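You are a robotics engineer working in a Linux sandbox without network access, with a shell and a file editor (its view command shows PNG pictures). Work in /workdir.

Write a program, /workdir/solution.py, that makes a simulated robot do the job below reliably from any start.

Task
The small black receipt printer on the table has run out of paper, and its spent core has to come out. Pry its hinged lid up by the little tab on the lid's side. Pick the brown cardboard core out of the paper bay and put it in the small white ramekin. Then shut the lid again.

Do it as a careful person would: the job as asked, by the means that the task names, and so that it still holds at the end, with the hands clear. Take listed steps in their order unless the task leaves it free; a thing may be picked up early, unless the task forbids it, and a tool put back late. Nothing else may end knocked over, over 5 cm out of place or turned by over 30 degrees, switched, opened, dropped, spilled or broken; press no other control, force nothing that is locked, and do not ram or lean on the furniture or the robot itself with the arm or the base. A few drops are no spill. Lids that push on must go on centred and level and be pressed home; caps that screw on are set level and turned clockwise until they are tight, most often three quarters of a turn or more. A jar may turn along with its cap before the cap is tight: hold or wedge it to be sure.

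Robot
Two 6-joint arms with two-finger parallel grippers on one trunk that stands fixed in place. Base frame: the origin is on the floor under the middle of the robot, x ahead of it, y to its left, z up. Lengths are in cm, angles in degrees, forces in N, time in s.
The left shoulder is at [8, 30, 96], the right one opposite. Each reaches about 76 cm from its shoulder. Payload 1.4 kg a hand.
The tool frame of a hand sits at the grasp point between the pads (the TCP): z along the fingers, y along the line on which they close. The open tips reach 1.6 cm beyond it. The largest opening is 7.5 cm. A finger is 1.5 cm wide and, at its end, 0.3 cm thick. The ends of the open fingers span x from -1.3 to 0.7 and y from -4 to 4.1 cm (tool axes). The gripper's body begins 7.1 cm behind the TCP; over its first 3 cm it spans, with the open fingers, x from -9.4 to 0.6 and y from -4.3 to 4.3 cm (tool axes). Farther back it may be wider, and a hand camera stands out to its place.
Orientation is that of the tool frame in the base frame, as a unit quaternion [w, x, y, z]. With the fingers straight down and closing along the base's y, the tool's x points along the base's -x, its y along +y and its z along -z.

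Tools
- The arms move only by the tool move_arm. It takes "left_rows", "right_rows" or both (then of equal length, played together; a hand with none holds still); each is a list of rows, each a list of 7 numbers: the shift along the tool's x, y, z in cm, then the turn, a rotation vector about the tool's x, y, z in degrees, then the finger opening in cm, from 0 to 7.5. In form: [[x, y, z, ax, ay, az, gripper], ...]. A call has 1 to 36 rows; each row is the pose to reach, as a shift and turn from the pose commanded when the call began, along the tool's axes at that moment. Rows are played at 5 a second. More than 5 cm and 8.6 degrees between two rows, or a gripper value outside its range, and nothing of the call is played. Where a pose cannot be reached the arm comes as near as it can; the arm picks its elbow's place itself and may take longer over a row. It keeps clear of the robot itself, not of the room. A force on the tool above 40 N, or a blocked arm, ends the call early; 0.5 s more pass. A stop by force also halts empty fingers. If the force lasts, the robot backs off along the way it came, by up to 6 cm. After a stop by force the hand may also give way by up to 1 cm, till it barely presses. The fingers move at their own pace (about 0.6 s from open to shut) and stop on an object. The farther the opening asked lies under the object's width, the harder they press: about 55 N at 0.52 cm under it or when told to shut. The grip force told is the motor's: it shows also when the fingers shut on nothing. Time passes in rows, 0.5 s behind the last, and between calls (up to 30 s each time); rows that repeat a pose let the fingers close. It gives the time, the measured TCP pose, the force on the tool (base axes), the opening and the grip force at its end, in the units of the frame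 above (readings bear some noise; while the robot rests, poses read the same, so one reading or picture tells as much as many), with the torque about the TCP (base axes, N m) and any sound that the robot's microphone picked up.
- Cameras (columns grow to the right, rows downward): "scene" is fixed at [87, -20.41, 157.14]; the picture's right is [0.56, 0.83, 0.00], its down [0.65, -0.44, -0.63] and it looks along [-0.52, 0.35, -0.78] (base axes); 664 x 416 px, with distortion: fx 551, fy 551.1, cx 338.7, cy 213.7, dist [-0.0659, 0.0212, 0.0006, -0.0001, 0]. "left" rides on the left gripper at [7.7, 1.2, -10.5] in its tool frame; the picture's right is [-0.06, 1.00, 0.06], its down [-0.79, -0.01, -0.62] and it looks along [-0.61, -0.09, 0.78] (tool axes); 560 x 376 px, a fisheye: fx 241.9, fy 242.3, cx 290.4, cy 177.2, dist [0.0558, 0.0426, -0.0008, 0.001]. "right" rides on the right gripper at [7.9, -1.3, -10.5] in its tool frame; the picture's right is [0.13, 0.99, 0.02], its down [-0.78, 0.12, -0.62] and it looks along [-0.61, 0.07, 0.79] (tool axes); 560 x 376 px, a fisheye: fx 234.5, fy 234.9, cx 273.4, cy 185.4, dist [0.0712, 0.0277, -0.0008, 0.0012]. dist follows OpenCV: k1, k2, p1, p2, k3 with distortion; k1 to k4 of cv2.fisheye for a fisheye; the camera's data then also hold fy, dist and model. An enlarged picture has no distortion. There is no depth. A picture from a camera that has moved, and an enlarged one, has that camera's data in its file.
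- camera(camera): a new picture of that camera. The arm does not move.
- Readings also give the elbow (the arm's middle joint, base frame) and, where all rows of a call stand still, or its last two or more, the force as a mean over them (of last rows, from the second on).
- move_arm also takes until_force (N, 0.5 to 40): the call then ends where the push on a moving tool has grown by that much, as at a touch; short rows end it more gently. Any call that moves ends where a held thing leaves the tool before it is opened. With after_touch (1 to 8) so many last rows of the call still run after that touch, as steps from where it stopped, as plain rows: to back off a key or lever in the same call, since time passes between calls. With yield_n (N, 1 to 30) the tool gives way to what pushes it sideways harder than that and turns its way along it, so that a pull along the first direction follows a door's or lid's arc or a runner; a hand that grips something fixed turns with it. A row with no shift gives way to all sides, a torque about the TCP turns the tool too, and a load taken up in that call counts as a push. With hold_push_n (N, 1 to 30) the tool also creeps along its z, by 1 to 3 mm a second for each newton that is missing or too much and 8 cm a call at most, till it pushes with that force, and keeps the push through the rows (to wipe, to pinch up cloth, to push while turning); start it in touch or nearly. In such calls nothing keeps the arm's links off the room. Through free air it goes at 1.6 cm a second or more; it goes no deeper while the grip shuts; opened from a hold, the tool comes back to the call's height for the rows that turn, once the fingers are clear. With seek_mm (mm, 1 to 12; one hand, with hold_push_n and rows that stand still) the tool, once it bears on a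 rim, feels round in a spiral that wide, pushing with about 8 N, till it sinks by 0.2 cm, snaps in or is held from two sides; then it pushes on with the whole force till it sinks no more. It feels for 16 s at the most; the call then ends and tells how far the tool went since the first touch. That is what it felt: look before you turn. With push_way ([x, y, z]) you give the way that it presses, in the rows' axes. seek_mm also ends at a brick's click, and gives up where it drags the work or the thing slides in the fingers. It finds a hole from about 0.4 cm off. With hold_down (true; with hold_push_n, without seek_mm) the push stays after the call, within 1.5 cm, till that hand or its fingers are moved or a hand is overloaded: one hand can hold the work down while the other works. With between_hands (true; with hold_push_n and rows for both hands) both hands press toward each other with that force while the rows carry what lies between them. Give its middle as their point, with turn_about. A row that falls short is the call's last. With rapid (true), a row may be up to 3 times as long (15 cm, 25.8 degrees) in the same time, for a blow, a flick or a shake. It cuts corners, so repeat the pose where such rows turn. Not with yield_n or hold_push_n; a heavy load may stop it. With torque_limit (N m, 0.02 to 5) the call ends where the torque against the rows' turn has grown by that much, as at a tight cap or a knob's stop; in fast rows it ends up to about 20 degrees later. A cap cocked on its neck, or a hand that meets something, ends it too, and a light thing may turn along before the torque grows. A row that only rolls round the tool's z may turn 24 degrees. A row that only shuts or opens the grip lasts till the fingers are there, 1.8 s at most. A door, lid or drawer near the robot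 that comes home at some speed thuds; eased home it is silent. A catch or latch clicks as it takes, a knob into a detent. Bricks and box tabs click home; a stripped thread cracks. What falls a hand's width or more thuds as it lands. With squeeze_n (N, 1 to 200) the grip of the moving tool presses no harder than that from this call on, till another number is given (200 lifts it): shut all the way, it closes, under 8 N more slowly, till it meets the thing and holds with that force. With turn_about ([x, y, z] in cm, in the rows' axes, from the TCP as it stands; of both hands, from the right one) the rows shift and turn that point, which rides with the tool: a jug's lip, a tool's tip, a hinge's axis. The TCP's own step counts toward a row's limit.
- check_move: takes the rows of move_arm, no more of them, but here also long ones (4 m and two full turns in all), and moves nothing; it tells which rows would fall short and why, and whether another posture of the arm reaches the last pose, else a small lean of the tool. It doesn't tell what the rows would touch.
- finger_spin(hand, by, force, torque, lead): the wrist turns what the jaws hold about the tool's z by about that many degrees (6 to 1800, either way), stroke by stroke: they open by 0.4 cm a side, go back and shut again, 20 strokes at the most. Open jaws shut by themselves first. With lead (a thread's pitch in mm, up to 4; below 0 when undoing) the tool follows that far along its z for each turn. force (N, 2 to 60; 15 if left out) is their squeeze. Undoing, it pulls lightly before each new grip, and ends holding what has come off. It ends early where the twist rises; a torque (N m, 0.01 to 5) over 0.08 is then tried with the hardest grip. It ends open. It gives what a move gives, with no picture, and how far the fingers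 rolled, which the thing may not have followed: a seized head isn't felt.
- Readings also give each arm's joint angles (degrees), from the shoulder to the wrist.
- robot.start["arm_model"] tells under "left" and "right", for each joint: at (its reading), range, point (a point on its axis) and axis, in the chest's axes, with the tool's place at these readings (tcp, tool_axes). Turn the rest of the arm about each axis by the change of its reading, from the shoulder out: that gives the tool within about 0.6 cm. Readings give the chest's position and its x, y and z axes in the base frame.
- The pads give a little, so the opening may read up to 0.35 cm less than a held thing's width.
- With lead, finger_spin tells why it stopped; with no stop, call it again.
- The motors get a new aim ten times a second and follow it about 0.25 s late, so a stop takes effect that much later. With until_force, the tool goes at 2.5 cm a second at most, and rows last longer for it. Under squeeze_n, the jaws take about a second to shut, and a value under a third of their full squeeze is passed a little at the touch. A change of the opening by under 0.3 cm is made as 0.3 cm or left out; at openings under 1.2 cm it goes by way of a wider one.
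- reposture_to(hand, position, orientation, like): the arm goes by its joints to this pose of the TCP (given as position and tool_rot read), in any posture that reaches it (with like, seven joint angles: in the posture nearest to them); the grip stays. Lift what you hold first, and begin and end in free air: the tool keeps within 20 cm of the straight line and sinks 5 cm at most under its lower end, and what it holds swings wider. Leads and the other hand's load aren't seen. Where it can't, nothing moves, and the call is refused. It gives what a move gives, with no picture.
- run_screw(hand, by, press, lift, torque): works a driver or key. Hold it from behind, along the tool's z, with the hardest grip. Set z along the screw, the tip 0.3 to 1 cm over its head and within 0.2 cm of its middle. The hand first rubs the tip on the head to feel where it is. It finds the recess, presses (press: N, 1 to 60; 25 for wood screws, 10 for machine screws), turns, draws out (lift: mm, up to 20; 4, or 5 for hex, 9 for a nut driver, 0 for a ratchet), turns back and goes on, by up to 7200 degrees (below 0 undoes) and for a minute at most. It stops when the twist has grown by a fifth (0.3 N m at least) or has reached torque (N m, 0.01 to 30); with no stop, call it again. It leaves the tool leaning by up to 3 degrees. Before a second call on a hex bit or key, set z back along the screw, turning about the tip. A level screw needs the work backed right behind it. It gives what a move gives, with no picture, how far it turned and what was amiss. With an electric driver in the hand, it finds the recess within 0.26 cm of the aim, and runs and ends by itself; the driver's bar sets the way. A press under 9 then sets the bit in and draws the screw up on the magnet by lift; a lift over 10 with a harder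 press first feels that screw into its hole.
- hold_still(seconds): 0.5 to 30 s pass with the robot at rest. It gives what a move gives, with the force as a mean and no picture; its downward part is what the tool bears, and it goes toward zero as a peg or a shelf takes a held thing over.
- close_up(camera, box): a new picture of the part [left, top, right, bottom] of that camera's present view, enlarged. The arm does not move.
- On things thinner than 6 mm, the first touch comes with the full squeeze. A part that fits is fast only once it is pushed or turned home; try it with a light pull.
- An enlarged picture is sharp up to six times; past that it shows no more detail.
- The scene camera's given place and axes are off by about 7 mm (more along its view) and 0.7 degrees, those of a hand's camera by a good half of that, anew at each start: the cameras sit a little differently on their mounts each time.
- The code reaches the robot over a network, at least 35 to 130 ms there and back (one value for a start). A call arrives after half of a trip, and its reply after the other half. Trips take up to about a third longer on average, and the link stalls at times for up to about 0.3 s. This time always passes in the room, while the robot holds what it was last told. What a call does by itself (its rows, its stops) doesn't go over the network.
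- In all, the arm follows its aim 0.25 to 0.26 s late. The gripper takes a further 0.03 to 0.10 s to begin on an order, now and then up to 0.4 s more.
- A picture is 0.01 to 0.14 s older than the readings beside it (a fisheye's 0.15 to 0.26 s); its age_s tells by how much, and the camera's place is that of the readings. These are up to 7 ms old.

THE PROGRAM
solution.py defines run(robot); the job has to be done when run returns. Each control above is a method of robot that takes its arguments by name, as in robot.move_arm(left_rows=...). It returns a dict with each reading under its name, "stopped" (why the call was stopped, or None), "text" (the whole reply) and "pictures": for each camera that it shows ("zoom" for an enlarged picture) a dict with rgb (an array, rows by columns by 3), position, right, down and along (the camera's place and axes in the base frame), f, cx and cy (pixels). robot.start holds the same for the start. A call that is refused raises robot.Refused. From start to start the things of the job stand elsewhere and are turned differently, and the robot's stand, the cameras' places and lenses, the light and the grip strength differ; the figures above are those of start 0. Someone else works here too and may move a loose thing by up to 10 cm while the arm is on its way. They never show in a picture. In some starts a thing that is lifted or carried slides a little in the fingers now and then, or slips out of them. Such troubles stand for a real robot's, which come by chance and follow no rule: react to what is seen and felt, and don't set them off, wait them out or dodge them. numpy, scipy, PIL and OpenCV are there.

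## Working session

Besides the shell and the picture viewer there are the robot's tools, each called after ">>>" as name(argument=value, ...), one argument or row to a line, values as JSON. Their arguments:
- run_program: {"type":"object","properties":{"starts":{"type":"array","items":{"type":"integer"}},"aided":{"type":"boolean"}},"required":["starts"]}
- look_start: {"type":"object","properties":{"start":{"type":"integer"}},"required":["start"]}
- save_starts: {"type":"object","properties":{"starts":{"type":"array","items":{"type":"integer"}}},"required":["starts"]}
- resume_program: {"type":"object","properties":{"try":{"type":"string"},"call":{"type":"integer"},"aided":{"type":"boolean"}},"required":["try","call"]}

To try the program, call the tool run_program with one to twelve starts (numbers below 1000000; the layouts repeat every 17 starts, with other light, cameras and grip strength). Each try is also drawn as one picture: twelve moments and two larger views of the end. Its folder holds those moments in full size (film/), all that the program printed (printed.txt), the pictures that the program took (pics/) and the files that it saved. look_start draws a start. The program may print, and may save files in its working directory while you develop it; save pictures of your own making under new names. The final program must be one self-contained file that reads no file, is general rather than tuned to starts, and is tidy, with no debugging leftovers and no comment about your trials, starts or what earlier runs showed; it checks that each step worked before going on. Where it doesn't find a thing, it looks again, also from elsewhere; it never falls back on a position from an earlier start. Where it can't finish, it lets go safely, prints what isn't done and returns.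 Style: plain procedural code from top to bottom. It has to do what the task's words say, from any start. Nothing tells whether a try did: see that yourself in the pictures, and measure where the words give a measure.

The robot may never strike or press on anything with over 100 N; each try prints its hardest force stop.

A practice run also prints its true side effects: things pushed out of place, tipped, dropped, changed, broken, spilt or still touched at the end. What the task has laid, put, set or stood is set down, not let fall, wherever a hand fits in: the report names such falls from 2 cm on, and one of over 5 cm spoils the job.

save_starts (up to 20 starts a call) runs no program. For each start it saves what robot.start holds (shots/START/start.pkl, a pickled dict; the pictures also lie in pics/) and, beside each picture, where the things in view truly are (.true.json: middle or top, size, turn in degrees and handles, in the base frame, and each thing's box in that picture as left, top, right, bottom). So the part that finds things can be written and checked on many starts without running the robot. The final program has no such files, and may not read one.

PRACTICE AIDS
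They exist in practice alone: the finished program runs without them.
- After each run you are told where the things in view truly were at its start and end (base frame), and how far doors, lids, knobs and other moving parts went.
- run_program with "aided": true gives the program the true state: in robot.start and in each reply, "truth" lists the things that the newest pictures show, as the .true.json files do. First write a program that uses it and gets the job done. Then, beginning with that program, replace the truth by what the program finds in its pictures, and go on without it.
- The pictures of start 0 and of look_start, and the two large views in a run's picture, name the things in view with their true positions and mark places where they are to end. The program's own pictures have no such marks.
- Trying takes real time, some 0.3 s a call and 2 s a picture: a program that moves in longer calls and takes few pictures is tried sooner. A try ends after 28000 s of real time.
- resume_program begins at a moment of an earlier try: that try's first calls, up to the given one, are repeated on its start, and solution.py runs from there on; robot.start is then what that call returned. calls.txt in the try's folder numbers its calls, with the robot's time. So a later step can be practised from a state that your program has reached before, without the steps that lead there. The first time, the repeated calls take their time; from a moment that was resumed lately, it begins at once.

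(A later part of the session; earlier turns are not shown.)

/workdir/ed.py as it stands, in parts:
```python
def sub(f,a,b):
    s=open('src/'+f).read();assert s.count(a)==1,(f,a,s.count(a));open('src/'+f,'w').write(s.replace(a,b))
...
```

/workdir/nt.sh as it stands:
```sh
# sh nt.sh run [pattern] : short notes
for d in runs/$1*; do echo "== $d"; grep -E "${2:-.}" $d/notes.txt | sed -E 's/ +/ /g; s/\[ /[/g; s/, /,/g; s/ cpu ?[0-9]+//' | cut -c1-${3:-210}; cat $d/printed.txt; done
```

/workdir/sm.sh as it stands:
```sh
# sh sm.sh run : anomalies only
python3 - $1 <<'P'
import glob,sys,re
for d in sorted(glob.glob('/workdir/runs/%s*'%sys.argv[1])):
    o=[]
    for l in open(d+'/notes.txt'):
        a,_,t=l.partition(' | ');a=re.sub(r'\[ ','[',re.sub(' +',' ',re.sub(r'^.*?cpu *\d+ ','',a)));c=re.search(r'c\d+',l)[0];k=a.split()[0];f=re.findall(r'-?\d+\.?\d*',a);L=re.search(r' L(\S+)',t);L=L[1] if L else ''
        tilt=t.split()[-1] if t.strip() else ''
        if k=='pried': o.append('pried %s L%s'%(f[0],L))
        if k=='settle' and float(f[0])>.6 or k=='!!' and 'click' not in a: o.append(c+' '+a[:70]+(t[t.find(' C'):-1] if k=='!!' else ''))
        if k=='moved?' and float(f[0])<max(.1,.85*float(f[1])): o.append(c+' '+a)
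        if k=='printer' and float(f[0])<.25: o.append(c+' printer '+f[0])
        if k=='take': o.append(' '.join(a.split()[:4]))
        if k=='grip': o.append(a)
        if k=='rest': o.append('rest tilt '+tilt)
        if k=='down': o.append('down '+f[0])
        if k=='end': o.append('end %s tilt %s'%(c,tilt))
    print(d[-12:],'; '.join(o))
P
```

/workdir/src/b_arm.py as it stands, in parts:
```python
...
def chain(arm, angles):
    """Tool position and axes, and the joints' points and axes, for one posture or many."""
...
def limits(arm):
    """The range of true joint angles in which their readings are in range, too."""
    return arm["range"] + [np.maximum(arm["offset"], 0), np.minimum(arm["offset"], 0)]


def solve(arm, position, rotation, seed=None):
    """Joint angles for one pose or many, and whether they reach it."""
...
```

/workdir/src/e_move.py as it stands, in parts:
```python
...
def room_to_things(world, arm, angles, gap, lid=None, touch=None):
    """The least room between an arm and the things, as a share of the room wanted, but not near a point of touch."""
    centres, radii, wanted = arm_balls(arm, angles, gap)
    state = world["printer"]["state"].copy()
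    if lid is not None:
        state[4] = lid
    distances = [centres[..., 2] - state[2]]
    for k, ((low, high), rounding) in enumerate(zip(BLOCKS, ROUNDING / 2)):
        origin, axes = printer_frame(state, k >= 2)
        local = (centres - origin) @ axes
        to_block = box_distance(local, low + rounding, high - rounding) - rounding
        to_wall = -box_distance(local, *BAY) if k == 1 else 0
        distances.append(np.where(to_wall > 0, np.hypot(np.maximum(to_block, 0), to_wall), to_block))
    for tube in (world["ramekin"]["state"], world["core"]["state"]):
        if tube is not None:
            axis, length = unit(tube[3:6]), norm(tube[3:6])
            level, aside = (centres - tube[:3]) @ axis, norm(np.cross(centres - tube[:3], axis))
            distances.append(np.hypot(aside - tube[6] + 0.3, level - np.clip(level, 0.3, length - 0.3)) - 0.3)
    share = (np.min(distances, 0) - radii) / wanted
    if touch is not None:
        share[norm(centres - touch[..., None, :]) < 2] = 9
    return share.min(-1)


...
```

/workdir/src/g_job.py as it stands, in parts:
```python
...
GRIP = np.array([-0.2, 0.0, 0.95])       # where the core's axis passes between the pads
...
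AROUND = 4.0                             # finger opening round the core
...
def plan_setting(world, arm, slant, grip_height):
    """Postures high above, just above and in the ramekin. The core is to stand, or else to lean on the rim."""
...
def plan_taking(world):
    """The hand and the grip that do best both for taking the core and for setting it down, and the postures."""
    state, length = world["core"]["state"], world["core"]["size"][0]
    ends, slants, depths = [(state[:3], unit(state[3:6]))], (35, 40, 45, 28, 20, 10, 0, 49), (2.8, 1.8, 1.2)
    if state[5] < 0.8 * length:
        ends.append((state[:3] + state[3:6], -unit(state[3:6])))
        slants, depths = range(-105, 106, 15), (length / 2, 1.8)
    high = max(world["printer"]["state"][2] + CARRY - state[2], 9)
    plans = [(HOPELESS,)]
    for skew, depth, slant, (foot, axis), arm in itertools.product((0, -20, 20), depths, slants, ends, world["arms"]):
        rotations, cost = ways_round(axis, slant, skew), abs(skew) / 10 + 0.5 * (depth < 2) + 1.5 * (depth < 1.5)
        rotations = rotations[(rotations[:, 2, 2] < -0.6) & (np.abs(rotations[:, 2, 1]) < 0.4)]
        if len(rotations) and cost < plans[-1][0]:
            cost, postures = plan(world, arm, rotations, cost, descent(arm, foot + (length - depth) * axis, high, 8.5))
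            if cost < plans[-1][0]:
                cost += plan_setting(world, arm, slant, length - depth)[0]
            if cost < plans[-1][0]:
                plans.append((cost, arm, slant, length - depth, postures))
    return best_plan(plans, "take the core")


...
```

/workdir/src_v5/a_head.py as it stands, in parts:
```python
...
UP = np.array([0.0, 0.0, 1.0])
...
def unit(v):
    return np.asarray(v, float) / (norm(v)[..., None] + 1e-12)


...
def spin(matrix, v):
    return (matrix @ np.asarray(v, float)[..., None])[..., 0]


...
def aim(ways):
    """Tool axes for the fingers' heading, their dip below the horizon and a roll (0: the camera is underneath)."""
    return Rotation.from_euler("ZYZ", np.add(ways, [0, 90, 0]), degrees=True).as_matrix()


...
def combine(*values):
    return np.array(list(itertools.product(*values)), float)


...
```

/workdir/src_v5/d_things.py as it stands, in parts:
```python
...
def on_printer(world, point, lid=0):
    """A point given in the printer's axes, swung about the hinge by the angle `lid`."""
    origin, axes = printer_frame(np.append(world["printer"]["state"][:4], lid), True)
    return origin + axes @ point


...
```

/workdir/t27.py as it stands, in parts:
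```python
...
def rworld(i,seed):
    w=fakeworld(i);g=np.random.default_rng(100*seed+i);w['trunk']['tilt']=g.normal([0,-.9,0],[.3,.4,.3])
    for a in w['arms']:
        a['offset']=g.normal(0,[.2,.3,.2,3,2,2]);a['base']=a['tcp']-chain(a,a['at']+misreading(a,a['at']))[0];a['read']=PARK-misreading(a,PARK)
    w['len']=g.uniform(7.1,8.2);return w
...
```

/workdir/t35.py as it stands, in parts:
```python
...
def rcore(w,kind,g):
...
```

>>> run_program(
  starts=[298,300,301,307,309,311,313,314,316,306,308,310],
  aided=true,
)

```text
start 298: the program ran to its end; ended at 264 s after 124 calls; force stops 0; side effects: none; picture: runs/024_start298/film.png
truly, at the start (base frame, cm): receipt printer lid middle [60.9, -11.9, 85.0], turned to -0.0 degrees (shut 0.0, open 95.0); spent roll core middle [60.7, -12.0, 78.9], turned 176.0 degrees; ramekin middle [65.1, 9.5, 76.1], turned -1.0 degrees; napkin middle [41.1, 23.0, 74.1], its own corners [[47.6, 32.4, 74.1], [36.8, 33.3, 74.1], [35.0, 13.6, 74.1], [45.8, 12.8, 74.1]], 100% lying open; receipt printer feed button middle [48.5, -11.2, 81.0], slid to -0.0 (shut 0.0, open 0.2); receipt printer middle [57.7, -11.8, 79.9], turned -94.0 degrees; receipt printer cord middle [65.7, -21.3, 75.8]; receipt printer plug middle [67.8, -27.3, 76.2], turned 174.0 degrees; fork middle [69.8, -26.5, 74.3], turned -3.0 degrees; napkin middle [71.1, -26.2, 74.1], its own corners [[64.6, -35.7, 74.1], [75.4, -36.6, 74.1], [77.2, -16.9, 74.1], [66.4, -16.0, 74.0]], 100% lying open
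truly, at the end (base frame, cm): receipt printer lid middle [60.8, -11.9, 85.1], turned to -0.0 degrees (shut 0.0, open 95.0); spent roll core middle [66.0, 9.8, 78.3], turned 137.0 degrees; ramekin middle [65.1, 9.5, 76.1], turned -1.0 degrees; napkin middle [41.1, 23.0, 74.1], its own corners [[47.6, 32.4, 74.1], [36.8, 33.3, 74.1], [35.0, 13.6, 74.1], [45.8, 12.8, 74.1]], 100% lying open; receipt printer feed button middle [48.5, -11.2, 81.0], slid to -0.0 (shut 0.0, open 0.2); receipt printer middle [57.7, -11.8, 80.0], turned -94.0 degrees; receipt printer plug middle [67.8, -27.3, 76.2], turned 174.0 degrees; receipt printer cord middle [65.8, -21.3, 75.8]
truly, parts that move: receipt printer lid turns from 0 (shut) to 95 (open) degrees: -0 at the start, -0 to 94.3 on the way, -0 at the end; receipt printer feed button slides from 0 (shut) to 2 (open) mm: -0 at the start, -0 to -0 on the way, -0 at the end
Done: the core is in the ramekin and the lid is shut.

start 300: the program ran to its end; ended at 272 s after 127 calls; force stops 0; side effects: none; picture: runs/024_start300/film.png
truly, at the start (base frame, cm): receipt printer lid middle [64.1, 1.3, 86.5], turned to -0.0 degrees (shut 0.0, open 95.0); ramekin middle [48.2, 8.0, 77.5], turned -53.0 degrees; napkin middle [25.5, 11.9, 75.6], its own corners [[23.3, 23.2, 75.6], [15.1, 16.2, 75.6], [27.7, 1.0, 75.6], [36.0, 8.1, 75.6]], 100% lying open; receipt printer feed button middle [54.9, -7.0, 82.5], slid to -0.0 (shut 0.0, open 0.2); napkin middle [66.7, 43.8, 75.6], its own corners [[64.5, 55.1, 75.6], [56.3, 48.1, 75.6], [68.9, 32.9, 75.6], [77.2, 40.0, 75.6]], 100% lying open; receipt printer middle [61.8, -0.8, 81.4], turned -49.0 degrees; fork middle [67.7, 45.2, 75.8], turned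 -136.0 degrees; table lantern middle [77.5, 19.9, 82.2], turned -138.0 degrees
truly, at the end (base frame, cm): receipt printer lid middle [65.2, 0.3, 86.5], turned to -0.0 degrees (shut 0.0, open 95.0); spent roll core middle [47.9, 7.9, 79.6], turned -153.0 degrees; ramekin middle [48.2, 8.0, 77.5], turned -53.0 degrees; napkin middle [25.5, 11.9, 75.6], its own corners [[23.3, 23.2, 75.6], [15.1, 16.2, 75.6], [27.7, 1.0, 75.6], [36.0, 8.1, 75.6]], 100% lying open; receipt printer feed button middle [55.2, -7.1, 82.5], slid to -0.0 (shut 0.0, open 0.2); receipt printer middle [62.7, -1.6, 81.4], turned -54.0 degrees
truly, parts that move: receipt printer lid turns from 0 (shut) to 95 (open) degrees: -0 at the start, -0 to 93 on the way, -0 at the end; receipt printer feed button slides from 0 (shut) to 2 (open) mm: -0 at the start, -0 to -0 on the way, -0 at the end
Done: the core is in the ramekin and the lid is shut.

start 301: the program ran to its end; ended at 243 s after 123 calls; force stops 0; side effects: none; picture: runs/024_start301/film.png
truly, at the start (base frame, cm): receipt printer lid middle [59.9, -11.9, 87.0], turned to -0.0 degrees (shut 0.0, open 95.0); spent roll core middle [59.8, -11.9, 80.8], turned 175.0 degrees; ramekin middle [56.7, 4.9, 78.0], turned -65.0 degrees; napkin middle [40.8, 23.4, 76.0], its own corners [[47.5, 32.7, 76.0], [36.7, 33.8, 76.0], [34.5, 14.2, 76.0], [45.3, 13.1, 76.0]], 100% lying open; receipt printer feed button middle [47.6, -10.9, 83.0], slid to -0.0 (shut 0.0, open 0.2); receipt printer middle [56.8, -11.7, 81.9], turned -95.0 degrees; receipt printer cord middle [64.6, -21.3, 77.7]; receipt printer plug middle [66.6, -27.4, 78.2], turned 173.0 degrees; fork middle [68.6, -26.6, 76.3], turned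 -5.0 degrees; napkin middle [69.9, -26.4, 76.0], its own corners [[63.2, -35.7, 76.0], [74.0, -36.8, 76.0], [76.1, -17.2, 76.0], [65.4, -16.1, 76.0]], 100% lying open
truly, at the end (base frame, cm): receipt printer lid middle [59.9, -11.9, 87.0], turned to -0.0 degrees (shut 0.0, open 95.0); spent roll core middle [56.5, 4.4, 80.3], turned -158.0 degrees; ramekin middle [56.7, 4.9, 78.0], turned -65.0 degrees; napkin middle [40.8, 23.4, 76.0], its own corners [[47.5, 32.7, 76.0], [36.7, 33.8, 76.0], [34.5, 14.2, 76.0], [45.3, 13.1, 76.0]], 100% lying open; receipt printer feed button middle [47.6, -10.9, 83.0], slid to -0.0 (shut 0.0, open 0.2); receipt printer middle [56.8, -11.7, 81.9], turned -95.0 degrees; receipt printer plug middle [66.6, -27.4, 78.2], turned 173.0 degrees; receipt printer cord middle [64.6, -21.3, 77.7]
truly, parts that move: receipt printer lid turns from 0 (shut) to 95 (open) degrees: -0 at the start, -0 to 93.9 on the way, -0 at the end; receipt printer feed button slides from 0 (shut) to 2 (open) mm: -0 at the start, -0 to -0 on the way, -0 at the end
Done: the core is in the ramekin and the lid is shut.

start 307: the program ran to its end; ended at 237 s after 118 calls; force stops 0; side effects: none; picture: runs/024_start307/film.png
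truly, at the start (base frame, cm): receipt printer lid middle [57.3, -12.1, 85.3], turned to -0.0 degrees (shut 0.0, open 95.0); spent roll core middle [57.1, -12.1, 79.0], turned 177.0 degrees; ramekin middle [63.1, 1.8, 76.5], turned 20.0 degrees; napkin middle [37.2, 22.6, 74.3], its own corners [[43.6, 32.2, 74.3], [32.8, 32.9, 74.3], [31.2, 13.3, 74.3], [42.0, 12.5, 74.3]], 100% lying open; receipt printer feed button middle [44.9, -11.5, 81.3], slid to -0.0 (shut 0.0, open 0.2); receipt printer middle [54.1, -12.0, 80.2], turned -93.0 degrees; receipt printer cord middle [62.2, -21.4, 76.0]; receipt printer plug middle [64.3, -27.4, 76.5], turned 175.0 degrees; fork middle [66.4, -26.6, 74.6], turned -3.0 degrees; napkin middle [67.6, -26.3, 74.3], its own corners [[61.2, -35.8, 74.3], [72.0, -36.6, 74.3], [73.6, -16.9, 74.3], [62.8, -16.1, 74.3]], 100% lying open
truly, at the end (base frame, cm): receipt printer lid middle [57.3, -12.1, 85.3], turned to -0.0 degrees (shut 0.0, open 95.0); spent roll core middle [63.6, 2.0, 78.5], turned 109.0 degrees; ramekin middle [63.1, 1.8, 76.5], turned 20.0 degrees; napkin middle [37.2, 22.6, 74.3], its own corners [[43.6, 32.2, 74.3], [32.8, 32.9, 74.3], [31.2, 13.3, 74.3], [42.0, 12.5, 74.3]], 100% lying open; receipt printer feed button middle [44.9, -11.5, 81.3], slid to -0.0 (shut 0.0, open 0.2); receipt printer middle [54.1, -12.0, 80.2], turned -93.0 degrees; receipt printer plug middle [64.3, -27.4, 76.5], turned 175.0 degrees; receipt printer cord middle [62.2, -21.4, 76.0]; fork middle [66.4, -26.6, 74.6], turned -3.0 degrees
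truly, parts that move: receipt printer lid turns from 0 (shut) to 95 (open) degrees: -0 at the start, -0 to 95 on the way, -0 at the end; receipt printer feed button slides from 0 (shut) to 2 (open) mm: -0 at the start, -0 to -0 on the way, -0 at the end
Done: the core is in the ramekin and the lid is shut.

start 309: the program ran to its end; ended at 251 s after 130 calls; force stops 0; side effects: none; picture: runs/024_start309/film.png
truly, at the start (base frame, cm): receipt printer lid middle [59.0, -14.0, 85.1], turned to -0.0 degrees (shut 0.0, open 95.0); ramekin middle [60.3, 8.8, 76.3], turned -178.0 degrees; receipt printer plug middle [54.9, -30.4, 76.3], turned 136.0 degrees; receipt printer cord middle [57.0, -24.3, 75.8]; fork middle [57.0, -31.0, 74.4], turned -42.0 degrees; napkin middle [58.1, -31.5, 74.1], its own corners [[47.1, -34.9, 74.1], [55.1, -42.3, 74.1], [68.7, -28.0, 74.1], [60.8, -20.6, 74.1]], 100% lying open; receipt printer middle [56.6, -11.9, 80.0], turned -132.0 degrees; receipt printer feed button middle [49.7, -5.7, 81.1], slid to -0.0 (shut 0.0, open 0.2); napkin middle [65.1, 25.6, 74.1], its own corners [[76.1, 29.1, 74.1], [68.2, 36.4, 74.1], [54.5, 22.1, 74.1], [62.5, 14.8, 74.1]], 100% lying open; table lantern middle [79.0, -25.2, 80.8], turned 138.0 degrees
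truly, at the end (base frame, cm): receipt printer lid middle [59.0, -14.0, 85.1], turned to -0.0 degrees (shut 0.0, open 95.0); spent roll core middle [60.1, 8.5, 78.8], turned 140.0 degrees; ramekin middle [60.3, 8.8, 76.3], turned -178.0 degrees; receipt printer plug middle [54.9, -30.4, 76.3], turned 136.0 degrees; receipt printer cord middle [57.0, -24.3, 75.8]; fork middle [57.0, -31.0, 74.4], turned -42.0 degrees; napkin middle [58.1, -31.5, 74.1], its own corners [[47.1, -34.9, 74.1], [55.1, -42.3, 74.1], [68.7, -28.0, 74.1], [60.8, -20.6, 74.1]], 100% lying open; receipt printer feed button middle [49.7, -5.7, 81.1], slid to -0.0 (shut 0.0, open 0.2); receipt printer middle [56.6, -11.9, 80.0], turned -132.0 degrees; napkin middle [65.1, 25.6, 74.1], its own corners [[76.1, 29.1, 74.1], [68.2, 36.4, 74.1], [54.5, 22.1, 74.1], [62.5, 14.8, 74.1]], 100% lying open
truly, parts that move: receipt printer lid turns from 0 (shut) to 95 (open) degrees: -0 at the start, -0 to 90.8 on the way, -0 at the end; receipt printer feed button slides from 0 (shut) to 2 (open) mm: -0 at the start, -0 to -0 on the way, -0 at the end
Done: the core is in the ramekin and the lid is shut.

start 311: the program ran to its end; ended at 235 s after 122 calls; force stops 0; side effects: none; picture: runs/024_start311/film.png
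truly, at the start (base frame, cm): receipt printer lid middle [62.7, -1.0, 85.8], turned to -0.0 degrees (shut 0.0, open 95.0); spent roll core middle [62.5, -1.0, 79.5], turned -176.0 degrees; ramekin middle [62.3, 15.2, 77.0], turned 64.0 degrees; napkin middle [38.2, 30.8, 74.9], its own corners [[43.3, 41.1, 74.9], [32.5, 40.4, 74.9], [33.5, 20.7, 74.9], [44.3, 21.4, 74.9]], 100% lying open; receipt printer feed button middle [50.3, -2.0, 81.8], slid to -0.0 (shut 0.0, open 0.2); receipt printer middle [59.5, -1.3, 80.7], turned -86.0 degrees; receipt printer plug middle [71.7, -15.3, 77.0], turned -178.0 degrees; receipt printer cord middle [68.8, -9.5, 76.6]; fork middle [73.6, -14.2, 75.1], turned 5.0 degrees; napkin middle [74.8, -13.7, 74.9], its own corners [[69.7, -24.0, 74.9], [80.5, -23.4, 74.9], [79.5, -3.6, 74.9], [68.7, -4.3, 74.8]], 100% lying open
truly, at the end (base frame, cm): receipt printer lid middle [62.4, -0.9, 85.8], turned to -0.0 degrees (shut 0.0, open 95.0); spent roll core middle [62.6, 15.3, 79.0], turned 169.0 degrees; ramekin middle [62.3, 15.2, 77.0], turned 64.0 degrees; napkin middle [38.2, 30.8, 74.9], its own corners [[43.3, 41.1, 74.9], [32.5, 40.4, 74.9], [33.5, 20.7, 74.9], [44.3, 21.4, 74.9]], 100% lying open; receipt printer feed button middle [50.0, -1.9, 81.8], slid to -0.0 (shut 0.0, open 0.2); receipt printer middle [59.3, -1.2, 80.7], turned -86.0 degrees
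truly, parts that move: receipt printer lid turns from 0 (shut) to 95 (open) degrees: -0 at the start, -0 to 95 on the way, -0 at the end; receipt printer feed button slides from 0 (shut) to 2 (open) mm: -0 at the start, -0 to -0 on the way, -0 at the end
Done: the core is in the ramekin and the lid is shut.

start 313: the program ran to its end; ended at 253 s after 125 calls; force stops 0; side effects: none; picture: runs/024_start313/film.png
truly, at the start (base frame, cm): receipt printer lid middle [58.8, -8.5, 85.4], turned to -0.0 degrees (shut 0.0, open 95.0); ramekin middle [64.4, 10.1, 76.3], turned 62.0 degrees; receipt printer plug middle [55.2, -25.1, 76.6], turned 138.0 degrees; fork middle [57.4, -25.6, 74.7], turned -40.0 degrees; napkin middle [58.5, -26.1, 74.4], its own corners [[47.6, -29.8, 74.4], [55.8, -37.0, 74.4], [69.0, -22.3, 74.4], [60.8, -15.1, 74.4]], 100% lying open; receipt printer cord middle [57.2, -18.9, 76.1]; napkin middle [63.7, 31.3, 74.4], its own corners [[74.6, 35.0, 74.4], [66.4, 42.1, 74.4], [53.3, 27.4, 74.4], [61.4, 20.3, 74.4]], 100% lying open; receipt printer middle [56.4, -6.5, 80.3], turned -130.0 degrees; receipt printer feed button middle [49.3, -0.6, 81.3], slid to -0.0 (shut 0.0, open 0.2); table lantern middle [79.1, -19.1, 81.1], turned 140.0 degrees; leather chair middle [32.4, -40.5, 50.1], turned -40.0 degrees
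truly, at the end (base frame, cm): receipt printer lid middle [58.9, -8.5, 85.4], turned to -0.0 degrees (shut 0.0, open 95.0); spent roll core middle [64.5, 10.2, 78.7], turned 162.0 degrees; ramekin middle [64.4, 10.1, 76.3], turned 62.0 degrees; receipt printer plug middle [55.2, -25.0, 76.6], turned 138.0 degrees; fork middle [57.4, -25.6, 74.7], turned -40.0 degrees; receipt printer cord middle [57.2, -18.9, 76.1]; napkin middle [58.5, -26.1, 74.4], its own corners [[47.6, -29.8, 74.4], [55.8, -37.0, 74.4], [69.0, -22.3, 74.4], [60.8, -15.1, 74.4]], 100% lying open; napkin middle [63.7, 31.3, 74.4], its own corners [[74.6, 35.0, 74.4], [66.4, 42.1, 74.4], [53.3, 27.4, 74.4], [61.4, 20.3, 74.4]], 100% lying open; receipt printer feed button middle [49.3, -0.6, 81.3], slid to -0.0 (shut 0.0, open 0.2); receipt printer middle [56.4, -6.5, 80.3], turned -130.0 degrees
truly, parts that move: receipt printer lid turns from 0 (shut) to 95 (open) degrees: -0 at the start, -0 to 90.6 on the way, -0 at the end; receipt printer feed button slides from 0 (shut) to 2 (open) mm: -0 at the start, -0 to -0 on the way, -0 at the end
Done: the core is in the ramekin and the lid is shut.

start 314: the program ran to its end; ended at 235 s after 118 calls; force stops 0; side effects: none; picture: runs/024_start314/film.png
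truly, at the start (base frame, cm): receipt printer lid middle [59.3, -5.0, 86.3], turned to -0.0 degrees (shut 0.0, open 95.0); spent roll core middle [59.1, -5.1, 80.2], turned 174.0 degrees; ramekin middle [59.1, 10.6, 77.2], turned -44.0 degrees; napkin middle [40.7, 30.5, 75.3], its own corners [[47.5, 39.8, 75.3], [36.8, 41.0, 75.3], [34.3, 21.4, 75.3], [45.1, 20.2, 75.3]], 100% lying open; receipt printer feed button middle [46.9, -3.9, 82.2], slid to -0.0 (shut 0.0, open 0.2); receipt printer plug middle [65.7, -20.7, 77.5], turned 172.0 degrees; receipt printer middle [56.1, -4.8, 81.2], turned -96.0 degrees; receipt printer cord middle [63.8, -14.5, 77.0]; fork middle [67.7, -19.9, 75.5], turned -6.0 degrees; napkin middle [69.0, -19.7, 75.3], its own corners [[62.1, -28.9, 75.3], [72.9, -30.2, 75.3], [75.4, -10.6, 75.3], [64.6, -9.3, 75.3]], 100% lying open
truly, at the end (base frame, cm): receipt printer lid middle [59.3, -5.0, 86.3], turned to -0.0 degrees (shut 0.0, open 95.0); spent roll core middle [58.8, 10.5, 79.7], turned 127.0 degrees; ramekin middle [59.1, 10.6, 77.2], turned -44.0 degrees; napkin middle [40.7, 30.5, 75.3], its own corners [[47.5, 39.8, 75.3], [36.8, 41.0, 75.3], [34.3, 21.4, 75.3], [45.1, 20.2, 75.3]], 100% lying open; receipt printer feed button middle [46.9, -3.9, 82.2], slid to -0.0 (shut 0.0, open 0.2); receipt printer middle [56.1, -4.8, 81.2], turned -96.0 degrees; receipt printer plug middle [65.7, -20.7, 77.5], turned 172.0 degrees; receipt printer cord middle [63.8, -14.5, 77.0]
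truly, parts that move: receipt printer lid turns from 0 (shut) to 95 (open) degrees: -0 at the start, -0 to 94.7 on the way, -0 at the end; receipt printer feed button slides from 0 (shut) to 2 (open) mm: -0 at the start, -0 to -0 on the way, -0 at the end
Done: the core is in the ramekin and the lid is shut.

start 316: the program ran to its end; ended at 238 s after 119 calls; force stops 0; side effects: none; picture: runs/024_start316/film.png
truly, at the start (base frame, cm): receipt printer lid middle [60.5, -5.5, 85.7], turned to -0.0 degrees (shut 0.0, open 95.0); ramekin middle [64.1, 11.7, 76.8], turned 56.0 degrees; napkin middle [41.8, 29.9, 74.7], its own corners [[48.6, 39.2, 74.7], [37.8, 40.4, 74.7], [35.4, 20.8, 74.7], [46.2, 19.6, 74.7]], 100% lying open; receipt printer feed button middle [48.2, -4.5, 81.6], slid to -0.0 (shut 0.0, open 0.2); receipt printer middle [57.4, -5.3, 80.6], turned -95.0 degrees; receipt printer plug middle [67.0, -21.1, 76.9], turned 173.0 degrees; receipt printer cord middle [65.1, -15.0, 76.4]; fork middle [69.1, -20.4, 75.0], turned -5.0 degrees; napkin middle [70.3, -20.1, 74.7], its own corners [[63.5, -29.4, 74.7], [74.3, -30.6, 74.7], [76.7, -11.0, 74.7], [65.9, -9.8, 74.7]], 100% lying open
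truly, at the end (base frame, cm): receipt printer lid middle [60.5, -5.5, 85.7], turned to -0.0 degrees (shut 0.0, open 95.0); spent roll core middle [63.2, 12.1, 78.9], turned 162.0 degrees; ramekin middle [64.1, 11.7, 76.8], turned 56.0 degrees; napkin middle [41.8, 29.9, 74.7], its own corners [[48.6, 39.2, 74.7], [37.8, 40.4, 74.7], [35.4, 20.8, 74.7], [46.2, 19.6, 74.7]], 100% lying open; receipt printer feed button middle [48.2, -4.5, 81.6], slid to -0.0 (shut 0.0, open 0.2); receipt printer middle [57.4, -5.3, 80.6], turned -95.0 degrees
truly, parts that move: receipt printer lid turns from 0 (shut) to 95 (open) degrees: -0 at the start, -0 to 94.3 on the way, -0 at the end; receipt printer feed button slides from 0 (shut) to 2 (open) mm: -0 at the start, -0 to -0 on the way, -0 at the end
Done: the core is in the ramekin and the lid is shut.

start 306: the program ran to its end; ended at 272 s after 139 calls; force stops 0; side effects: none; picture: runs/024_start306/film.png
truly, at the start (base frame, cm): receipt printer lid middle [63.5, 0.2, 85.7], turned to -0.0 degrees (shut 0.0, open 95.0); spent roll core middle [63.4, 0.1, 79.7], turned -140.0 degrees; ramekin middle [42.4, 5.0, 76.9], turned 175.0 degrees; napkin middle [25.1, 12.1, 74.7], its own corners [[23.4, 23.4, 74.7], [14.9, 16.6, 74.7], [27.1, 1.1, 74.7], [35.5, 7.9, 74.7]], 100% lying open; receipt printer feed button middle [54.0, -7.7, 81.6], slid to -0.0 (shut 0.0, open 0.2); napkin middle [67.3, 42.7, 74.7], its own corners [[65.5, 54.0, 74.7], [57.1, 47.2, 74.7], [69.3, 31.7, 74.7], [77.7, 38.5, 74.7]], 100% lying open; receipt printer middle [61.1, -1.8, 80.6], turned -50.0 degrees; fork middle [68.4, 44.0, 74.9], turned -138.0 degrees; table lantern middle [77.4, 18.4, 81.3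], turned -140.0 degrees
truly, at the end (base frame, cm): receipt printer lid middle [64.5, -1.5, 85.6], turned to -0.0 degrees (shut 0.0, open 95.0); spent roll core middle [42.5, 5.3, 79.2], turned 153.0 degrees; ramekin middle [42.4, 5.0, 76.9], turned 175.0 degrees; napkin middle [25.1, 12.1, 74.7], its own corners [[23.4, 23.4, 74.7], [14.9, 16.6, 74.7], [27.1, 1.1, 74.7], [35.5, 7.9, 74.7]], 100% lying open; receipt printer feed button middle [54.3, -8.6, 81.6], slid to -0.0 (shut 0.0, open 0.2)
truly, parts that move: receipt printer lid turns from 0 (shut) to 95 (open) degrees: -0 at the start, -0 to 89.9 on the way, -0 at the end; receipt printer feed button slides from 0 (shut) to 2 (open) mm: -0 at the start, -0 to -0 on the way, -0 at the end
Done: the core is in the ramekin and the lid is shut.

start 308: the program ran to its end; ended at 238 s after 126 calls; force stops 0; side effects: none; picture: runs/024_start308/film.png
truly, at the start (base frame, cm): receipt printer lid middle [61.2, -15.8, 86.2], turned to -0.0 degrees (shut 0.0, open 95.0); spent roll core middle [61.0, -15.8, 79.9], turned 177.0 degrees; ramekin middle [53.6, 7.2, 77.1], turned 140.0 degrees; napkin middle [41.0, 18.9, 75.2], its own corners [[47.3, 28.4, 75.2], [36.5, 29.2, 75.2], [35.0, 9.5, 75.2], [45.8, 8.8, 75.2]], 100% lying open; receipt printer feed button middle [48.8, -15.2, 82.1], slid to -0.0 (shut 0.0, open 0.2); receipt printer middle [58.0, -15.7, 81.1], turned -93.0 degrees; receipt printer cord middle [66.1, -25.0, 76.9]; receipt printer plug middle [68.3, -31.1, 77.4], turned 175.0 degrees; fork middle [70.3, -30.2, 75.4], turned -3.0 degrees; napkin middle [71.5, -29.9, 75.2], its own corners [[65.2, -39.5, 75.2], [76.0, -40.2, 75.2], [77.5, -20.6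, 75.2], [66.7, -19.8, 75.2]], 100% lying open
truly, at the end (base frame, cm): receipt printer lid middle [61.1, -15.7, 86.2], turned to -0.0 degrees (shut 0.0, open 95.0); spent roll core middle [53.5, 6.9, 79.3], turned -141.0 degrees; ramekin middle [53.6, 7.2, 77.1], turned 140.0 degrees; receipt printer feed button middle [48.7, -15.2, 82.1], slid to -0.0 (shut 0.0, open 0.2); napkin middle [41.0, 18.9, 75.2], its own corners [[47.3, 28.4, 75.2], [36.5, 29.2, 75.2], [35.0, 9.5, 75.2], [45.8, 8.8, 75.2]], 100% lying open; receipt printer middle [57.9, -15.7, 81.1], turned -93.0 degrees; receipt printer cord middle [66.2, -25.0, 76.9]; receipt printer plug middle [68.3, -31.1, 77.4], turned 175.0 degrees
truly, parts that move: receipt printer lid turns from 0 (shut) to 95 (open) degrees: -0 at the start, -0 to 93.7 on the way, -0 at the end; receipt printer feed button slides from 0 (shut) to 2 (open) mm: -0 at the start, -0 to -0 on the way, -0 at the end
Done: the core is in the ramekin and the lid is shut.

start 310: the program ran to its end; ended at 234 s after 123 calls; force stops 0; side effects: none; picture: runs/024_start310/film.png
truly, at the start (base frame, cm): receipt printer lid middle [63.5, -12.3, 85.1], turned to -0.0 degrees (shut 0.0, open 95.0); ramekin middle [49.2, -0.7, 76.1], turned 41.0 degrees; napkin middle [40.6, 20.6, 74.1], its own corners [[46.2, 30.6, 74.1], [35.3, 30.5, 74.1], [35.4, 10.7, 74.1], [46.2, 10.9, 74.1]], 100% lying open; receipt printer feed button middle [51.1, -12.8, 81.0], slid to -0.0 (shut 0.0, open 0.2); receipt printer middle [60.3, -12.5, 80.0], turned -88.0 degrees; receipt printer cord middle [69.2, -21.2, 75.8]; receipt printer plug middle [71.8, -27.0, 76.3], turned 180.0 degrees; fork middle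 [73.8, -26.0, 74.4], turned 2.0 degrees; napkin middle [75.0, -25.6, 74.1], its own corners [[69.4, -35.7, 74.1], [80.2, -35.5, 74.1], [80.2, -15.8, 74.1], [69.4, -15.9, 74.1]], 100% lying open
truly, at the end (base frame, cm): receipt printer lid middle [63.5, -12.3, 85.1], turned to -0.0 degrees (shut 0.0, open 95.0); spent roll core middle [49.1, -1.1, 78.4], turned -154.0 degrees; ramekin middle [49.2, -0.7, 76.1], turned 41.0 degrees; napkin middle [40.6, 20.6, 74.1], its own corners [[46.2, 30.6, 74.1], [35.3, 30.5, 74.1], [35.4, 10.7, 74.1], [46.2, 10.9, 74.1]], 100% lying open; receipt printer feed button middle [51.1, -12.8, 81.0], slid to -0.0 (shut 0.0, open 0.2); receipt printer middle [60.3, -12.5, 80.0], turned -88.0 degrees
truly, parts that move: receipt printer lid turns from 0 (shut) to 95 (open) degrees: -0 at the start, -0 to 93.8 on the way, -0 at the end; receipt printer feed button slides from 0 (shut) to 2 (open) mm: -0 at the start, -0 to -0 on the way, -0 at the end
Done: the core is in the ramekin and the lid is shut.
```

```bash
cd /workdir && sh sm.sh 024
```

```text
024_start298 pried 18 L53.0; take right 49 1.20; grip 2.15 6.50; rest tilt 10; c109 printer 0.15; down 4; down 20.00; end c124 tilt 0
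024_start300 pried 12 L49.0; c62 moved? 0.31 0.44 [-3. -2. 0.]; c71 moved? 0.29 0.44 [-3.5 -2.5 0. ]; take right 45 1.20; grip 2.23 6.50; rest tilt 1; down 4; down 14.00; end c127 tilt 0
024_start301 pried 12 L50.3; take right 35 1.80; grip 2.12 11.80; rest tilt 1; down 4; down 14.00; end c123 tilt 0
024_start306 c52 !! stopped in row 2 (left hand): the arm was blocked (hand on somethin C[63.4, 0.1, 79.7] 0; pried 20 L57.6; c70 moved? 0.33 0.42 [-4.5 -2.5 0. ]; take left 45 1.80; grip 1.97 10.20; rest tilt 0; c124 printer 0.11; down 4; down 20.00; end c139 tilt 0
024_start307 pried 14 L54.8; take right 45 1.80; grip 2.24 7.20; rest tilt 0; down 4; down 16.00; end c118 tilt 0
024_start308 pried 16 L48.7; take right 35 1.80; grip 2.04 7.70; rest tilt 1; down 4; down 18.00; end c126 tilt 0
024_start309 pried 14 L41.4; take right 45 1.80; grip 2.09 6.70; c100 settle right 0.71 [-0.15 0.1 -0.69]; rest tilt 0; c115 printer 0.10; down 4; down 16.00; end c130 tilt 0
024_start310 pried 18 L50.7; take right 35 1.80; grip 2.03 8.00; rest tilt 1; down 4; down 20.00; end c123 tilt 0
024_start311 pried 14 L51.8; take left 40 1.80; c87 settle left 0.64 [0.4 -0.16 0.48]; grip 1.97 10.10; rest tilt 1; c107 printer 0.14; down 4; down 16.00; end c122 tilt 0
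024_start313 pried 16 L42.4; take left 45 1.80; grip 2.02 6.30; rest tilt 1; c110 printer 0.20; down 4; down 18.00; end c125 tilt 0
024_start314 pried 14 L48.9; take right 49 1.80; grip 1.97 9.70; rest tilt 2; down 4; down 16.00; end c118 tilt 0
024_start316 pried 10 L35.6; take left 45 1.80; grip 2.08 8.50; rest tilt 3; c104 printer 0.12; down 4; down 12.00; end c119 tilt 0
```

```bash
cd /workdir && export OMP_NUM_THREADS=1 OPENBLAS_NUM_THREADS=1 && sh nt.sh 020_start103 'take|settle|grip|offset|!!|set|rest|core' 330 | sed -n '5,30p' | sed -E 's/P\[.*R\[/R[/' ; grep -n -iE 'slip|slid[^e ]|fall|fell|drop' runs/020_start103/*.txt | head
```

```text
158.6 c90 v25 core [0.54 0.03] [57.35 -12.06 75.29 -0.11 -0.02 7.54 1.13] | R[63.1,1.8,76.5] C[57.1,-12.2,79.0] 0
158.6 c90 v25 take right 45 1.80 [11.02 49.73 78.8 24.16 52.52 -49.77] [0.7 0.81 0.92] | R[63.1,1.8,76.5] C[57.1,-12.2,79.0] 0
168.1 c92 v25 settle right 0.14 [0.04 -0.13 -0.04] | R[63.1,1.8,76.5] C[57.1,-12.2,79.0] 0
168.1 c93 v26 offset 0.50 [-0.25 -0.05 -0.26] | R[63.1,1.8,76.5] C[57.1,-12.2,79.0] 0
174.9 c99 v26 settle right 0.28 [0.18 -0.07 0.12] | R[63.1,1.8,76.5] C[57.1,-12.2,79.0] 0
178.5 c100 v26 grip 2.25 6.50 | R[63.1,1.8,76.5] C[56.7,-12.1,79.0] 1
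181.4 c101 v26 !! stopped in row 9 (right hand): the held thing left the tool; the commanded pose is now the measured one [] | R[63.1,1.8,76.5] C[55.4,-12.4,79.0] 1
203.8 c110 v28 core [0.53 0.02] [55.5 -12.27 75.28 -0.04 0. 7.56 1.14] | R[63.1,1.8,76.5] C[55.4,-12.3,79.0] 0
203.8 c110 v28 take right 28 2.80 [22.55 48.86 77.11 29.57 103.11 26.31] [0.38 0.4 0.52] | R[63.1,1.8,76.5] C[55.4,-12.3,79.0] 0
222.0 c114 v28 settle right 0.06 [-0.01 -0.01 0.06] | R[63.1,1.8,76.5] C[55.4,-12.3,79.0] 0
222.0 c115 v29 offset 0.39 [-0.25 0.12 -0.3 ] | R[63.1,1.8,76.5] C[55.4,-12.3,79.0] 0
228.8 c121 v29 settle right 0.43 [0.35 0.14 0.19] | R[63.1,1.8,76.5] C[55.4,-12.3,79.0] 0
232.2 c122 v29 grip 2.25 8.40 | R[63.1,1.8,76.5] C[55.3,-12.4,79.0] 0
244.2 c129 v29 settle right 0.51 [-0.08 0.07 -0.14] | R[63.1,1.8,76.5] C[62.6,1.6,84.1] 19
248.8 c135 v31 settle right 0.06 [-0.03 0.05 -0.02] | R[63.1,1.8,76.5] C[63.2,2.1,78.7] 19
248.8 c135 v31 set [-0.04 0.05 -0.02] | R[63.1,1.8,76.5] C[63.2,2.1,78.7] 19
249.8 c136 v31 rest [-0.13 0.01 -0.23] | R[63.1,1.8,76.5] C[63.2,2.1,78.7] 19
274.2 c145 v33 core [0. -0.04] [52.9 -16.36 75.28 0. 0. 7.54 1.15] | R[63.1,1.8,76.5] C[61.6,2.6,78.3] 44
294.2 c151 v35 core [-0. 0.56 0.08 0.15 0.05 0.12 0.09 0.02 0.12] [64.37 2.22 75.55 -5.06 0.79 5.42 1.17] | R[63.1,1.8,76.5] C[61.6,2.6,78.3] 44
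324.2 c157 v36 !! None ['heard: click'] | R[63.1,1.8,76.5] C[61.6,2.6,78.3] 44
Done: the core is in the ramekin and the lid is shut.
```

```bash
cd /workdir && export OMP_NUM_THREADS=1 OPENBLAS_NUM_THREADS=1 && cat > t41.py <<'E'
# which grips of a fallen core are free of things / reachable at all (dense sampling)
from t35 import *
gap=float(sys.argv[3]) if len(sys.argv)>3 else 3.2
ways=combine(range(0,360,10),range(30,91,6),range(-180,180,10));ways=ways[np.random.default_rng(0).random(len(ways))<np.maximum(np.cos(np.radians(ways[:,1])),.1)]
RR=aim(ways)
kind=sys.argv[2];g=np.random.default_rng(1)
for i in range(int(sys.argv[1])):
    w=rworld(i%17,i//17);w['printer']['state'][4]=93;d=rcore(w,kind,g);s=w['core']['state'];ax=unit(s[3:6]);yaw=w['printer']['state'][3]
    R=RR[(np.abs(RR[:,:,1]@ax)<.42)&(np.abs(RR[:,2,1])<.5)];o='%d %s %d %d n%d'%(i,*d,len(R));best=[]
    for f in (.2,.35,.5,.65,.8):
        P=s[:3]+f*s[3:6]+0*R[:,0]
        for arm in w['arms']:
            q,ok=solve(arm,P-spin(R,GRIP),R)
            if ok.any():
                room=room_to_things(w,arm,q[ok],gap,None,P[ok]);lo,hi=limits(arm);m=np.minimum(room,np.minimum(q[ok]-lo,hi-q[ok]).min(1)/12);k=m.argmax();r=R[ok][k]
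                best.append((round(m[k],2),(m>.3).sum(),arm['hand'][0],f,hd(arm,q[ok][k],yaw),'skew %.0f'%np.degrees(np.arcsin(r[:,1]@ax))))
    print(o,sum(b[1] for b in best),max(best),flush=True)
E
timeout 550 python3 t41.py 10 table > o1.txt & timeout 550 python3 t41.py 10 lean > o2.txt; wait; cat o1.txt o2.txt | sed 's/np\.[a-z0-9]*//g'
```

```text
0 [-17.3  -3.8   1.1] 342 0 n1255 254 ((1.08), (163), 'l', 0.2, (-60, 54, -50), 'skew -2')
1 [-15.9  -0.8   1.1] 298 0 n1241 1129 ((1.16), (172), 'l', 0.8, (83, 60, -40), 'skew 1')
2 [-10.2  -6.7   1.1] 119 0 n1259 608 ((1.17), (67), 'l', 0.8, (83, 60, -40), 'skew -0')
3 [-20.   -4.3   1.1] 163 0 n1251 0 ((-0.96), (0), 'r', 0.2, (152, 36, 20), 'skew 22')
4 [-18.1   4.    1.1] 73 0 n1255 370 ((1.13), (112), 'l', 0.2, (48, 54, -30), 'skew 0')
5 [-14.1  -3.    1.1] 14 0 n1246 423 ((1.11), (161), 'l', 0.2, (26, 66, 10), 'skew -3')
6 [-12.4   6.5   1.1] 22 0 n1247 0 ((-0.46), (0), 'l', 0.2, (14, 36, 10), 'skew 14')
0 [1.5 0.1 4.5] 302 50 n2245 0 ((-0.92), (0), 'l', 0.65, (-30, 36, 10), 'skew -7')
1 [-0.6  6.   4.8] 69 59 n2654 0 ((-0.04), (0), 'r', 0.8, (63, 36, 20), 'skew 23')
2 [-3.1  0.3  4.8] 290 54 n2418 1 ((0.5), (1), 'r', 0.65, (143, 66, 50), 'skew 6')
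3 [1.  5.6 5. ] 77 58 n2604 0 ((-0.14), (0), 'r', 0.8, (172, 72, -70), 'skew -23')
4 [-0.2  6.5  4.9] 44 64 n2851 0 ((0.21), (0), 'r', 0.65, (58, 42, 20), 'skew 13')
5 [-0.6  6.2  4.7] 31 46 n2100 0 ((0.26), (0), 'l', 0.65, (46, 42, 30), 'skew 20')
6 [3.4 3.9 4.5] 42 51 n2286 0 ((-0.28), (0), 'r', 0.8, (124, 48, 40), 'skew -6')
7 [ 1.7 -0.6  4.3] 336 40 n1836 0 ((-0.73), (0), 'r', 0.2, (190, 66, 40), 'skew 7')
8 [-2.5  6.7  4.8] 153 57 n2565 1 ((0.4), (1), 'r', 0.35, (136, 48, -20), 'skew -10')
9 [ 0.4 -1.1  4.9] 341 55 n2476 0 ((-0.92), (0), 'r', 0.8, (134, 78, 50), 'skew -25')Traceback (most recent call last):
  File "/workdir/t41.py", line 17, in <module>
    print(o,sum(b[1] for b in best),max(best),flush=True)
                                    ~~~^^^^^^
ValueError: max() iterable argument is empty
```

```bash
cd /workdir && export OMP_NUM_THREADS=1 OPENBLAS_NUM_THREADS=1 && sed -i 's/max(best)/max(best,default=0)/' t41.py && (timeout 570 python3 t41.py 17 table 4 > o1.txt & timeout 570 python3 t35.py 17 table > o2.txt; wait; cat o1.txt o2.txt | sed 's/np\.[a-z0-9]*//g')
```

```text
0 [-17.3  -3.8   1.1] 342 0 n1255 31 ((0.8), (22), 'l', 0.2, (-40, 66, 180), 'skew -22')
1 [-15.9  -0.8   1.1] 298 0 n1241 89 ((0.59), (17), 'l', 0.8, (123, 72, 0), 'skew 5')
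2 [-10.2  -6.7   1.1] 119 0 n1259 0 ((0.29), (0), 'r', 0.65, (113, 78, -30), 'skew -24')
3 [-20.   -4.3   1.1] 163 0 n1251 0 ((-0.94), (0), 'r', 0.2, (142, 36, 0), 'skew 21')
4 [-18.1   4.    1.1] 73 0 n1255 5 ((0.4), (3), 'l', 0.2, (68, 60, 0), 'skew 5')
5 [-14.1  -3.    1.1] 14 0 n1246 67 ((0.97), (35), 'l', 0.2, (127, 90, -62), 'skew -18')
6 [-12.4   6.5   1.1] 22 0 n1247 0 ((-0.9), (0), 'l', 0.8, (34, 36, -20), 'skew -23')
7 [-18.1   6.2   1.1] 213 0 n1249 0 0
8 [-20.8   6.5   1.1] 69 0 n1258 0 ((0.28), (0), 'l', 0.8, (46, 48, 0), 'skew 23')
9 [-9.5 -7.2  1.1] 259 0 n1253 32 ((0.79), (12), 'r', 0.8, (64, 60, -180), 'skew 15')
table 0 [-17.3  -3.8   1.1] 342 0 l 60 d1.8 room 0.8(-38, 60, 180) 5s
table 1 [-15.9  -0.8   1.1] 298 0 l 90 d3.8 room 0.3(28, 82, 70) 8s
table 2 [-10.2  -6.7   1.1] 119 0 -- 6s
table 3 [-20.   -4.3   1.1] 163 0 -- 5s
table 4 [-18.1   4.    1.1] 73 0 -- 5s
table 5 [-14.1  -3.    1.1] 14 0 l 60 d1.8 room 0.7(-6, 60, 180) 6s
table 6 [-12.4   6.5   1.1] 22 0 -- 4s
table 7 [-18.1   6.2   1.1] 213 0 -- 3s
table 8 [-20.8   6.5   1.1] 69 0 -- 4s
table 9 [-9.5 -7.2  1.1] 259 0 r 60 d1.8 room 0.8(59, 60, 180) 5s
table 10 [-19.7  -2.4   1.1] 347 0 l 60 d1.8 room 0.8(7, 60, 180) 18s
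table 11 [-11.9   8.1   1.1] 9 0 l -75 d1.8 room 0.3(-6, 74, -15) 3s
table 12 [-10.5  -8.9   1.1] 88 0 r 60 d1.8 room 0.8(68, 60, 180) 5s
table 13 [-21.1   5.8   1.1] 299 0 l 60 d1.8 room 0.5(139, 60, -180) 4s
table 14 [-12.5   5.4   1.1] 312 0 -- 3s
table 15 [-13.8  -9.3   1.1] 123 0 l 60 d1.8 room 0.8(123, 60, -180) 6s
table 16 [-18.1   4.3   1.1] 26 0 l 60 d1.8 room 0.8(6, 60, 180) 5s
table 10/workdir/dev.py:17: RuntimeWarning: invalid value encountered in arcsin
  r=chain(arm,q)[1];return (round(bearing(r[:,2])-yaw),round(np.degrees(np.arcsin(-r[2,2]))),round(np.degrees(np.arctan2(r[2,1],-r[2,0]))))
Traceback (most recent call last):
  File "/workdir/t41.py", line 16, in <module>
    best.append((round(m[k],2),(m>.3).sum(),arm['hand'][0],f,hd(arm,q[ok][k],yaw),'skew %.0f'%np.degrees(np.arcsin(r[:,1]@ax))))
                                                             ~~^^^^^^^^^^^^^^^^^^
  File "/workdir/dev.py", line 17, in hd
    r=chain(arm,q)[1];return (round(bearing(r[:,2])-yaw),round(np.degrees(np.arcsin(-r[2,2]))),round(np.degrees(np.arctan2(r[2,1],-r[2,0]))))
                                                         ~~~~~^^^^^^^^^^^^^^^^^^^^^^^^^^^^^^^^
ValueError: cannot convert float NaN to integer
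```

```bash
cd /workdir && export OMP_NUM_THREADS=1 OPENBLAS_NUM_THREADS=1 && python3 - <<'E'
from ed import *
sub('g_job.py','(2.8, 1.8, 1.2)','(2.8, 2.3, 1.8, 1.2)')
sub('g_job.py','abs(skew) / 10 + 0.5 * (depth < 2) + 1.5 * (depth < 1.5)','abs(skew) / 10 + np.interp(depth, [1.2, 1.8, 2.8], [4, 1.2, 0])')
sub('e_move.py','touch[..., None, :]) < 2]','touch[..., None, :]) < 2.3]')
E
cat > t42.py <<'E'
from t27 import *
for seed in map(int,sys.argv[1:]):
  o=''
  for i in range(17):
    w=rworld(i,seed);t=time.time()
    w['printer']['state'][4]=93;w['core'].update(state=np.array([*on_printer(w,[0,3,1.05]),0,0,w['len'],1.1]),size=(w['len'],1.1))
    try:
        a,s,gh,p=plan_taking(w);t=time.time()-t;c,q=plan_setting(w,a,s,gh);ax=chain(a,q[2])[1]@(UP@aim([0,90-s,0]))
        o+='%d L%.1f %s %d d%.1f r%.1f set %.1f el%.0f %.0fs\n'%(i,w['len'],a['hand'][0],s,w['len']-gh,room_to_things(w,a,p[2],AROUND,None,chain(a,p[2])[0]),c,np.degrees(np.arcsin(min(1,ax[2]))),t)
    except GiveUp as e:o+='%d FAIL\n'%i
  print(o,flush=True)
E
python3 t42.py 0 > o1.txt & python3 t42.py 2 > o2.txt; wait; paste o1.txt o2.txt
```

```text
0 L7.3 l 40 d2.8 r1.0 set -0.0 el90 1s	0 L7.2 l 45 d1.8 r1.1 set -0.0 el90 1s
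1 L7.6 r 40 d2.3 r0.4 set 1.1 el85 5s	1 L7.4 r 45 d1.8 r0.3 set 0.1 el90 7s
2 L7.8 r 35 d2.8 r0.7 set -0.0 el90 1s	2 L7.6 r 35 d2.8 r0.5 set -0.0 el90 1s
3 L8.2 r 49 d2.3 r0.9 set 0.0 el90 3s	3 L8.2 l 49 d1.8 r0.4 set -0.0 el90 7s
4 L7.5 r 28 d2.8 r1.1 set -0.0 el90 0s	4 L7.3 r 35 d2.3 r0.7 set -0.0 el90 1s
5 L8.0 l 45 d1.8 r0.5 set -0.0 el90 4s	5 L8.1 l 45 d2.3 r0.4 set -0.0 el90 1s
6 L7.3 r 28 d2.8 r1.0 set 0.9 el90 1s	6 L7.8 r 35 d2.8 r0.7 set 0.0 el90 1s
7 L7.7 l 40 d2.3 r0.5 set -0.0 el90 7s	7 L7.5 r 45 d2.3 r0.8 set 3.2 el80 10s
8 L7.6 r 45 d1.8 r0.5 set 0.7 el90 7s	8 L7.9 l 45 d1.8 r0.6 set -0.0 el90 3s
9 L8.0 r 49 d1.8 r0.6 set 1.3 el85 8s	9 L7.6 r 28 d2.8 r1.1 set 5.5 el55 12s
10 L8.1 l 40 d2.8 r0.3 set -0.0 el90 4s	10 L7.9 l 45 d1.8 r0.6 set -0.0 el90 4s
11 L8.0 l 40 d2.8 r1.4 set -0.0 el90 0s	11 L7.2 l 40 d2.8 r0.9 set -0.0 el90 1s
12 L7.6 r 45 d1.8 r0.4 set 0.5 el90 4s	12 L8.0 r 35 d2.8 r0.8 set 0.5 el90 1s
13 L7.5 r 28 d2.8 r0.9 set -0.0 el90 1s	13 L8.2 r 28 d2.8 r1.2 set -0.0 el90 0s
14 L7.7 r 35 d2.8 r0.6 set 0.0 el90 1s	14 L7.9 r 35 d2.8 r0.7 set -0.0 el90 1s
15 L7.4 r 40 d2.3 r0.3 set 0.0 el90 2s	15 L7.1 r 40 d1.8 r0.5 set 0.0 el90 3s
16 L7.3 r 28 d2.8 r1.0 set -0.0 el90 1s	16 L7.7 r 28 d2.8 r1.2 set -0.0 el90 1s
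	
```

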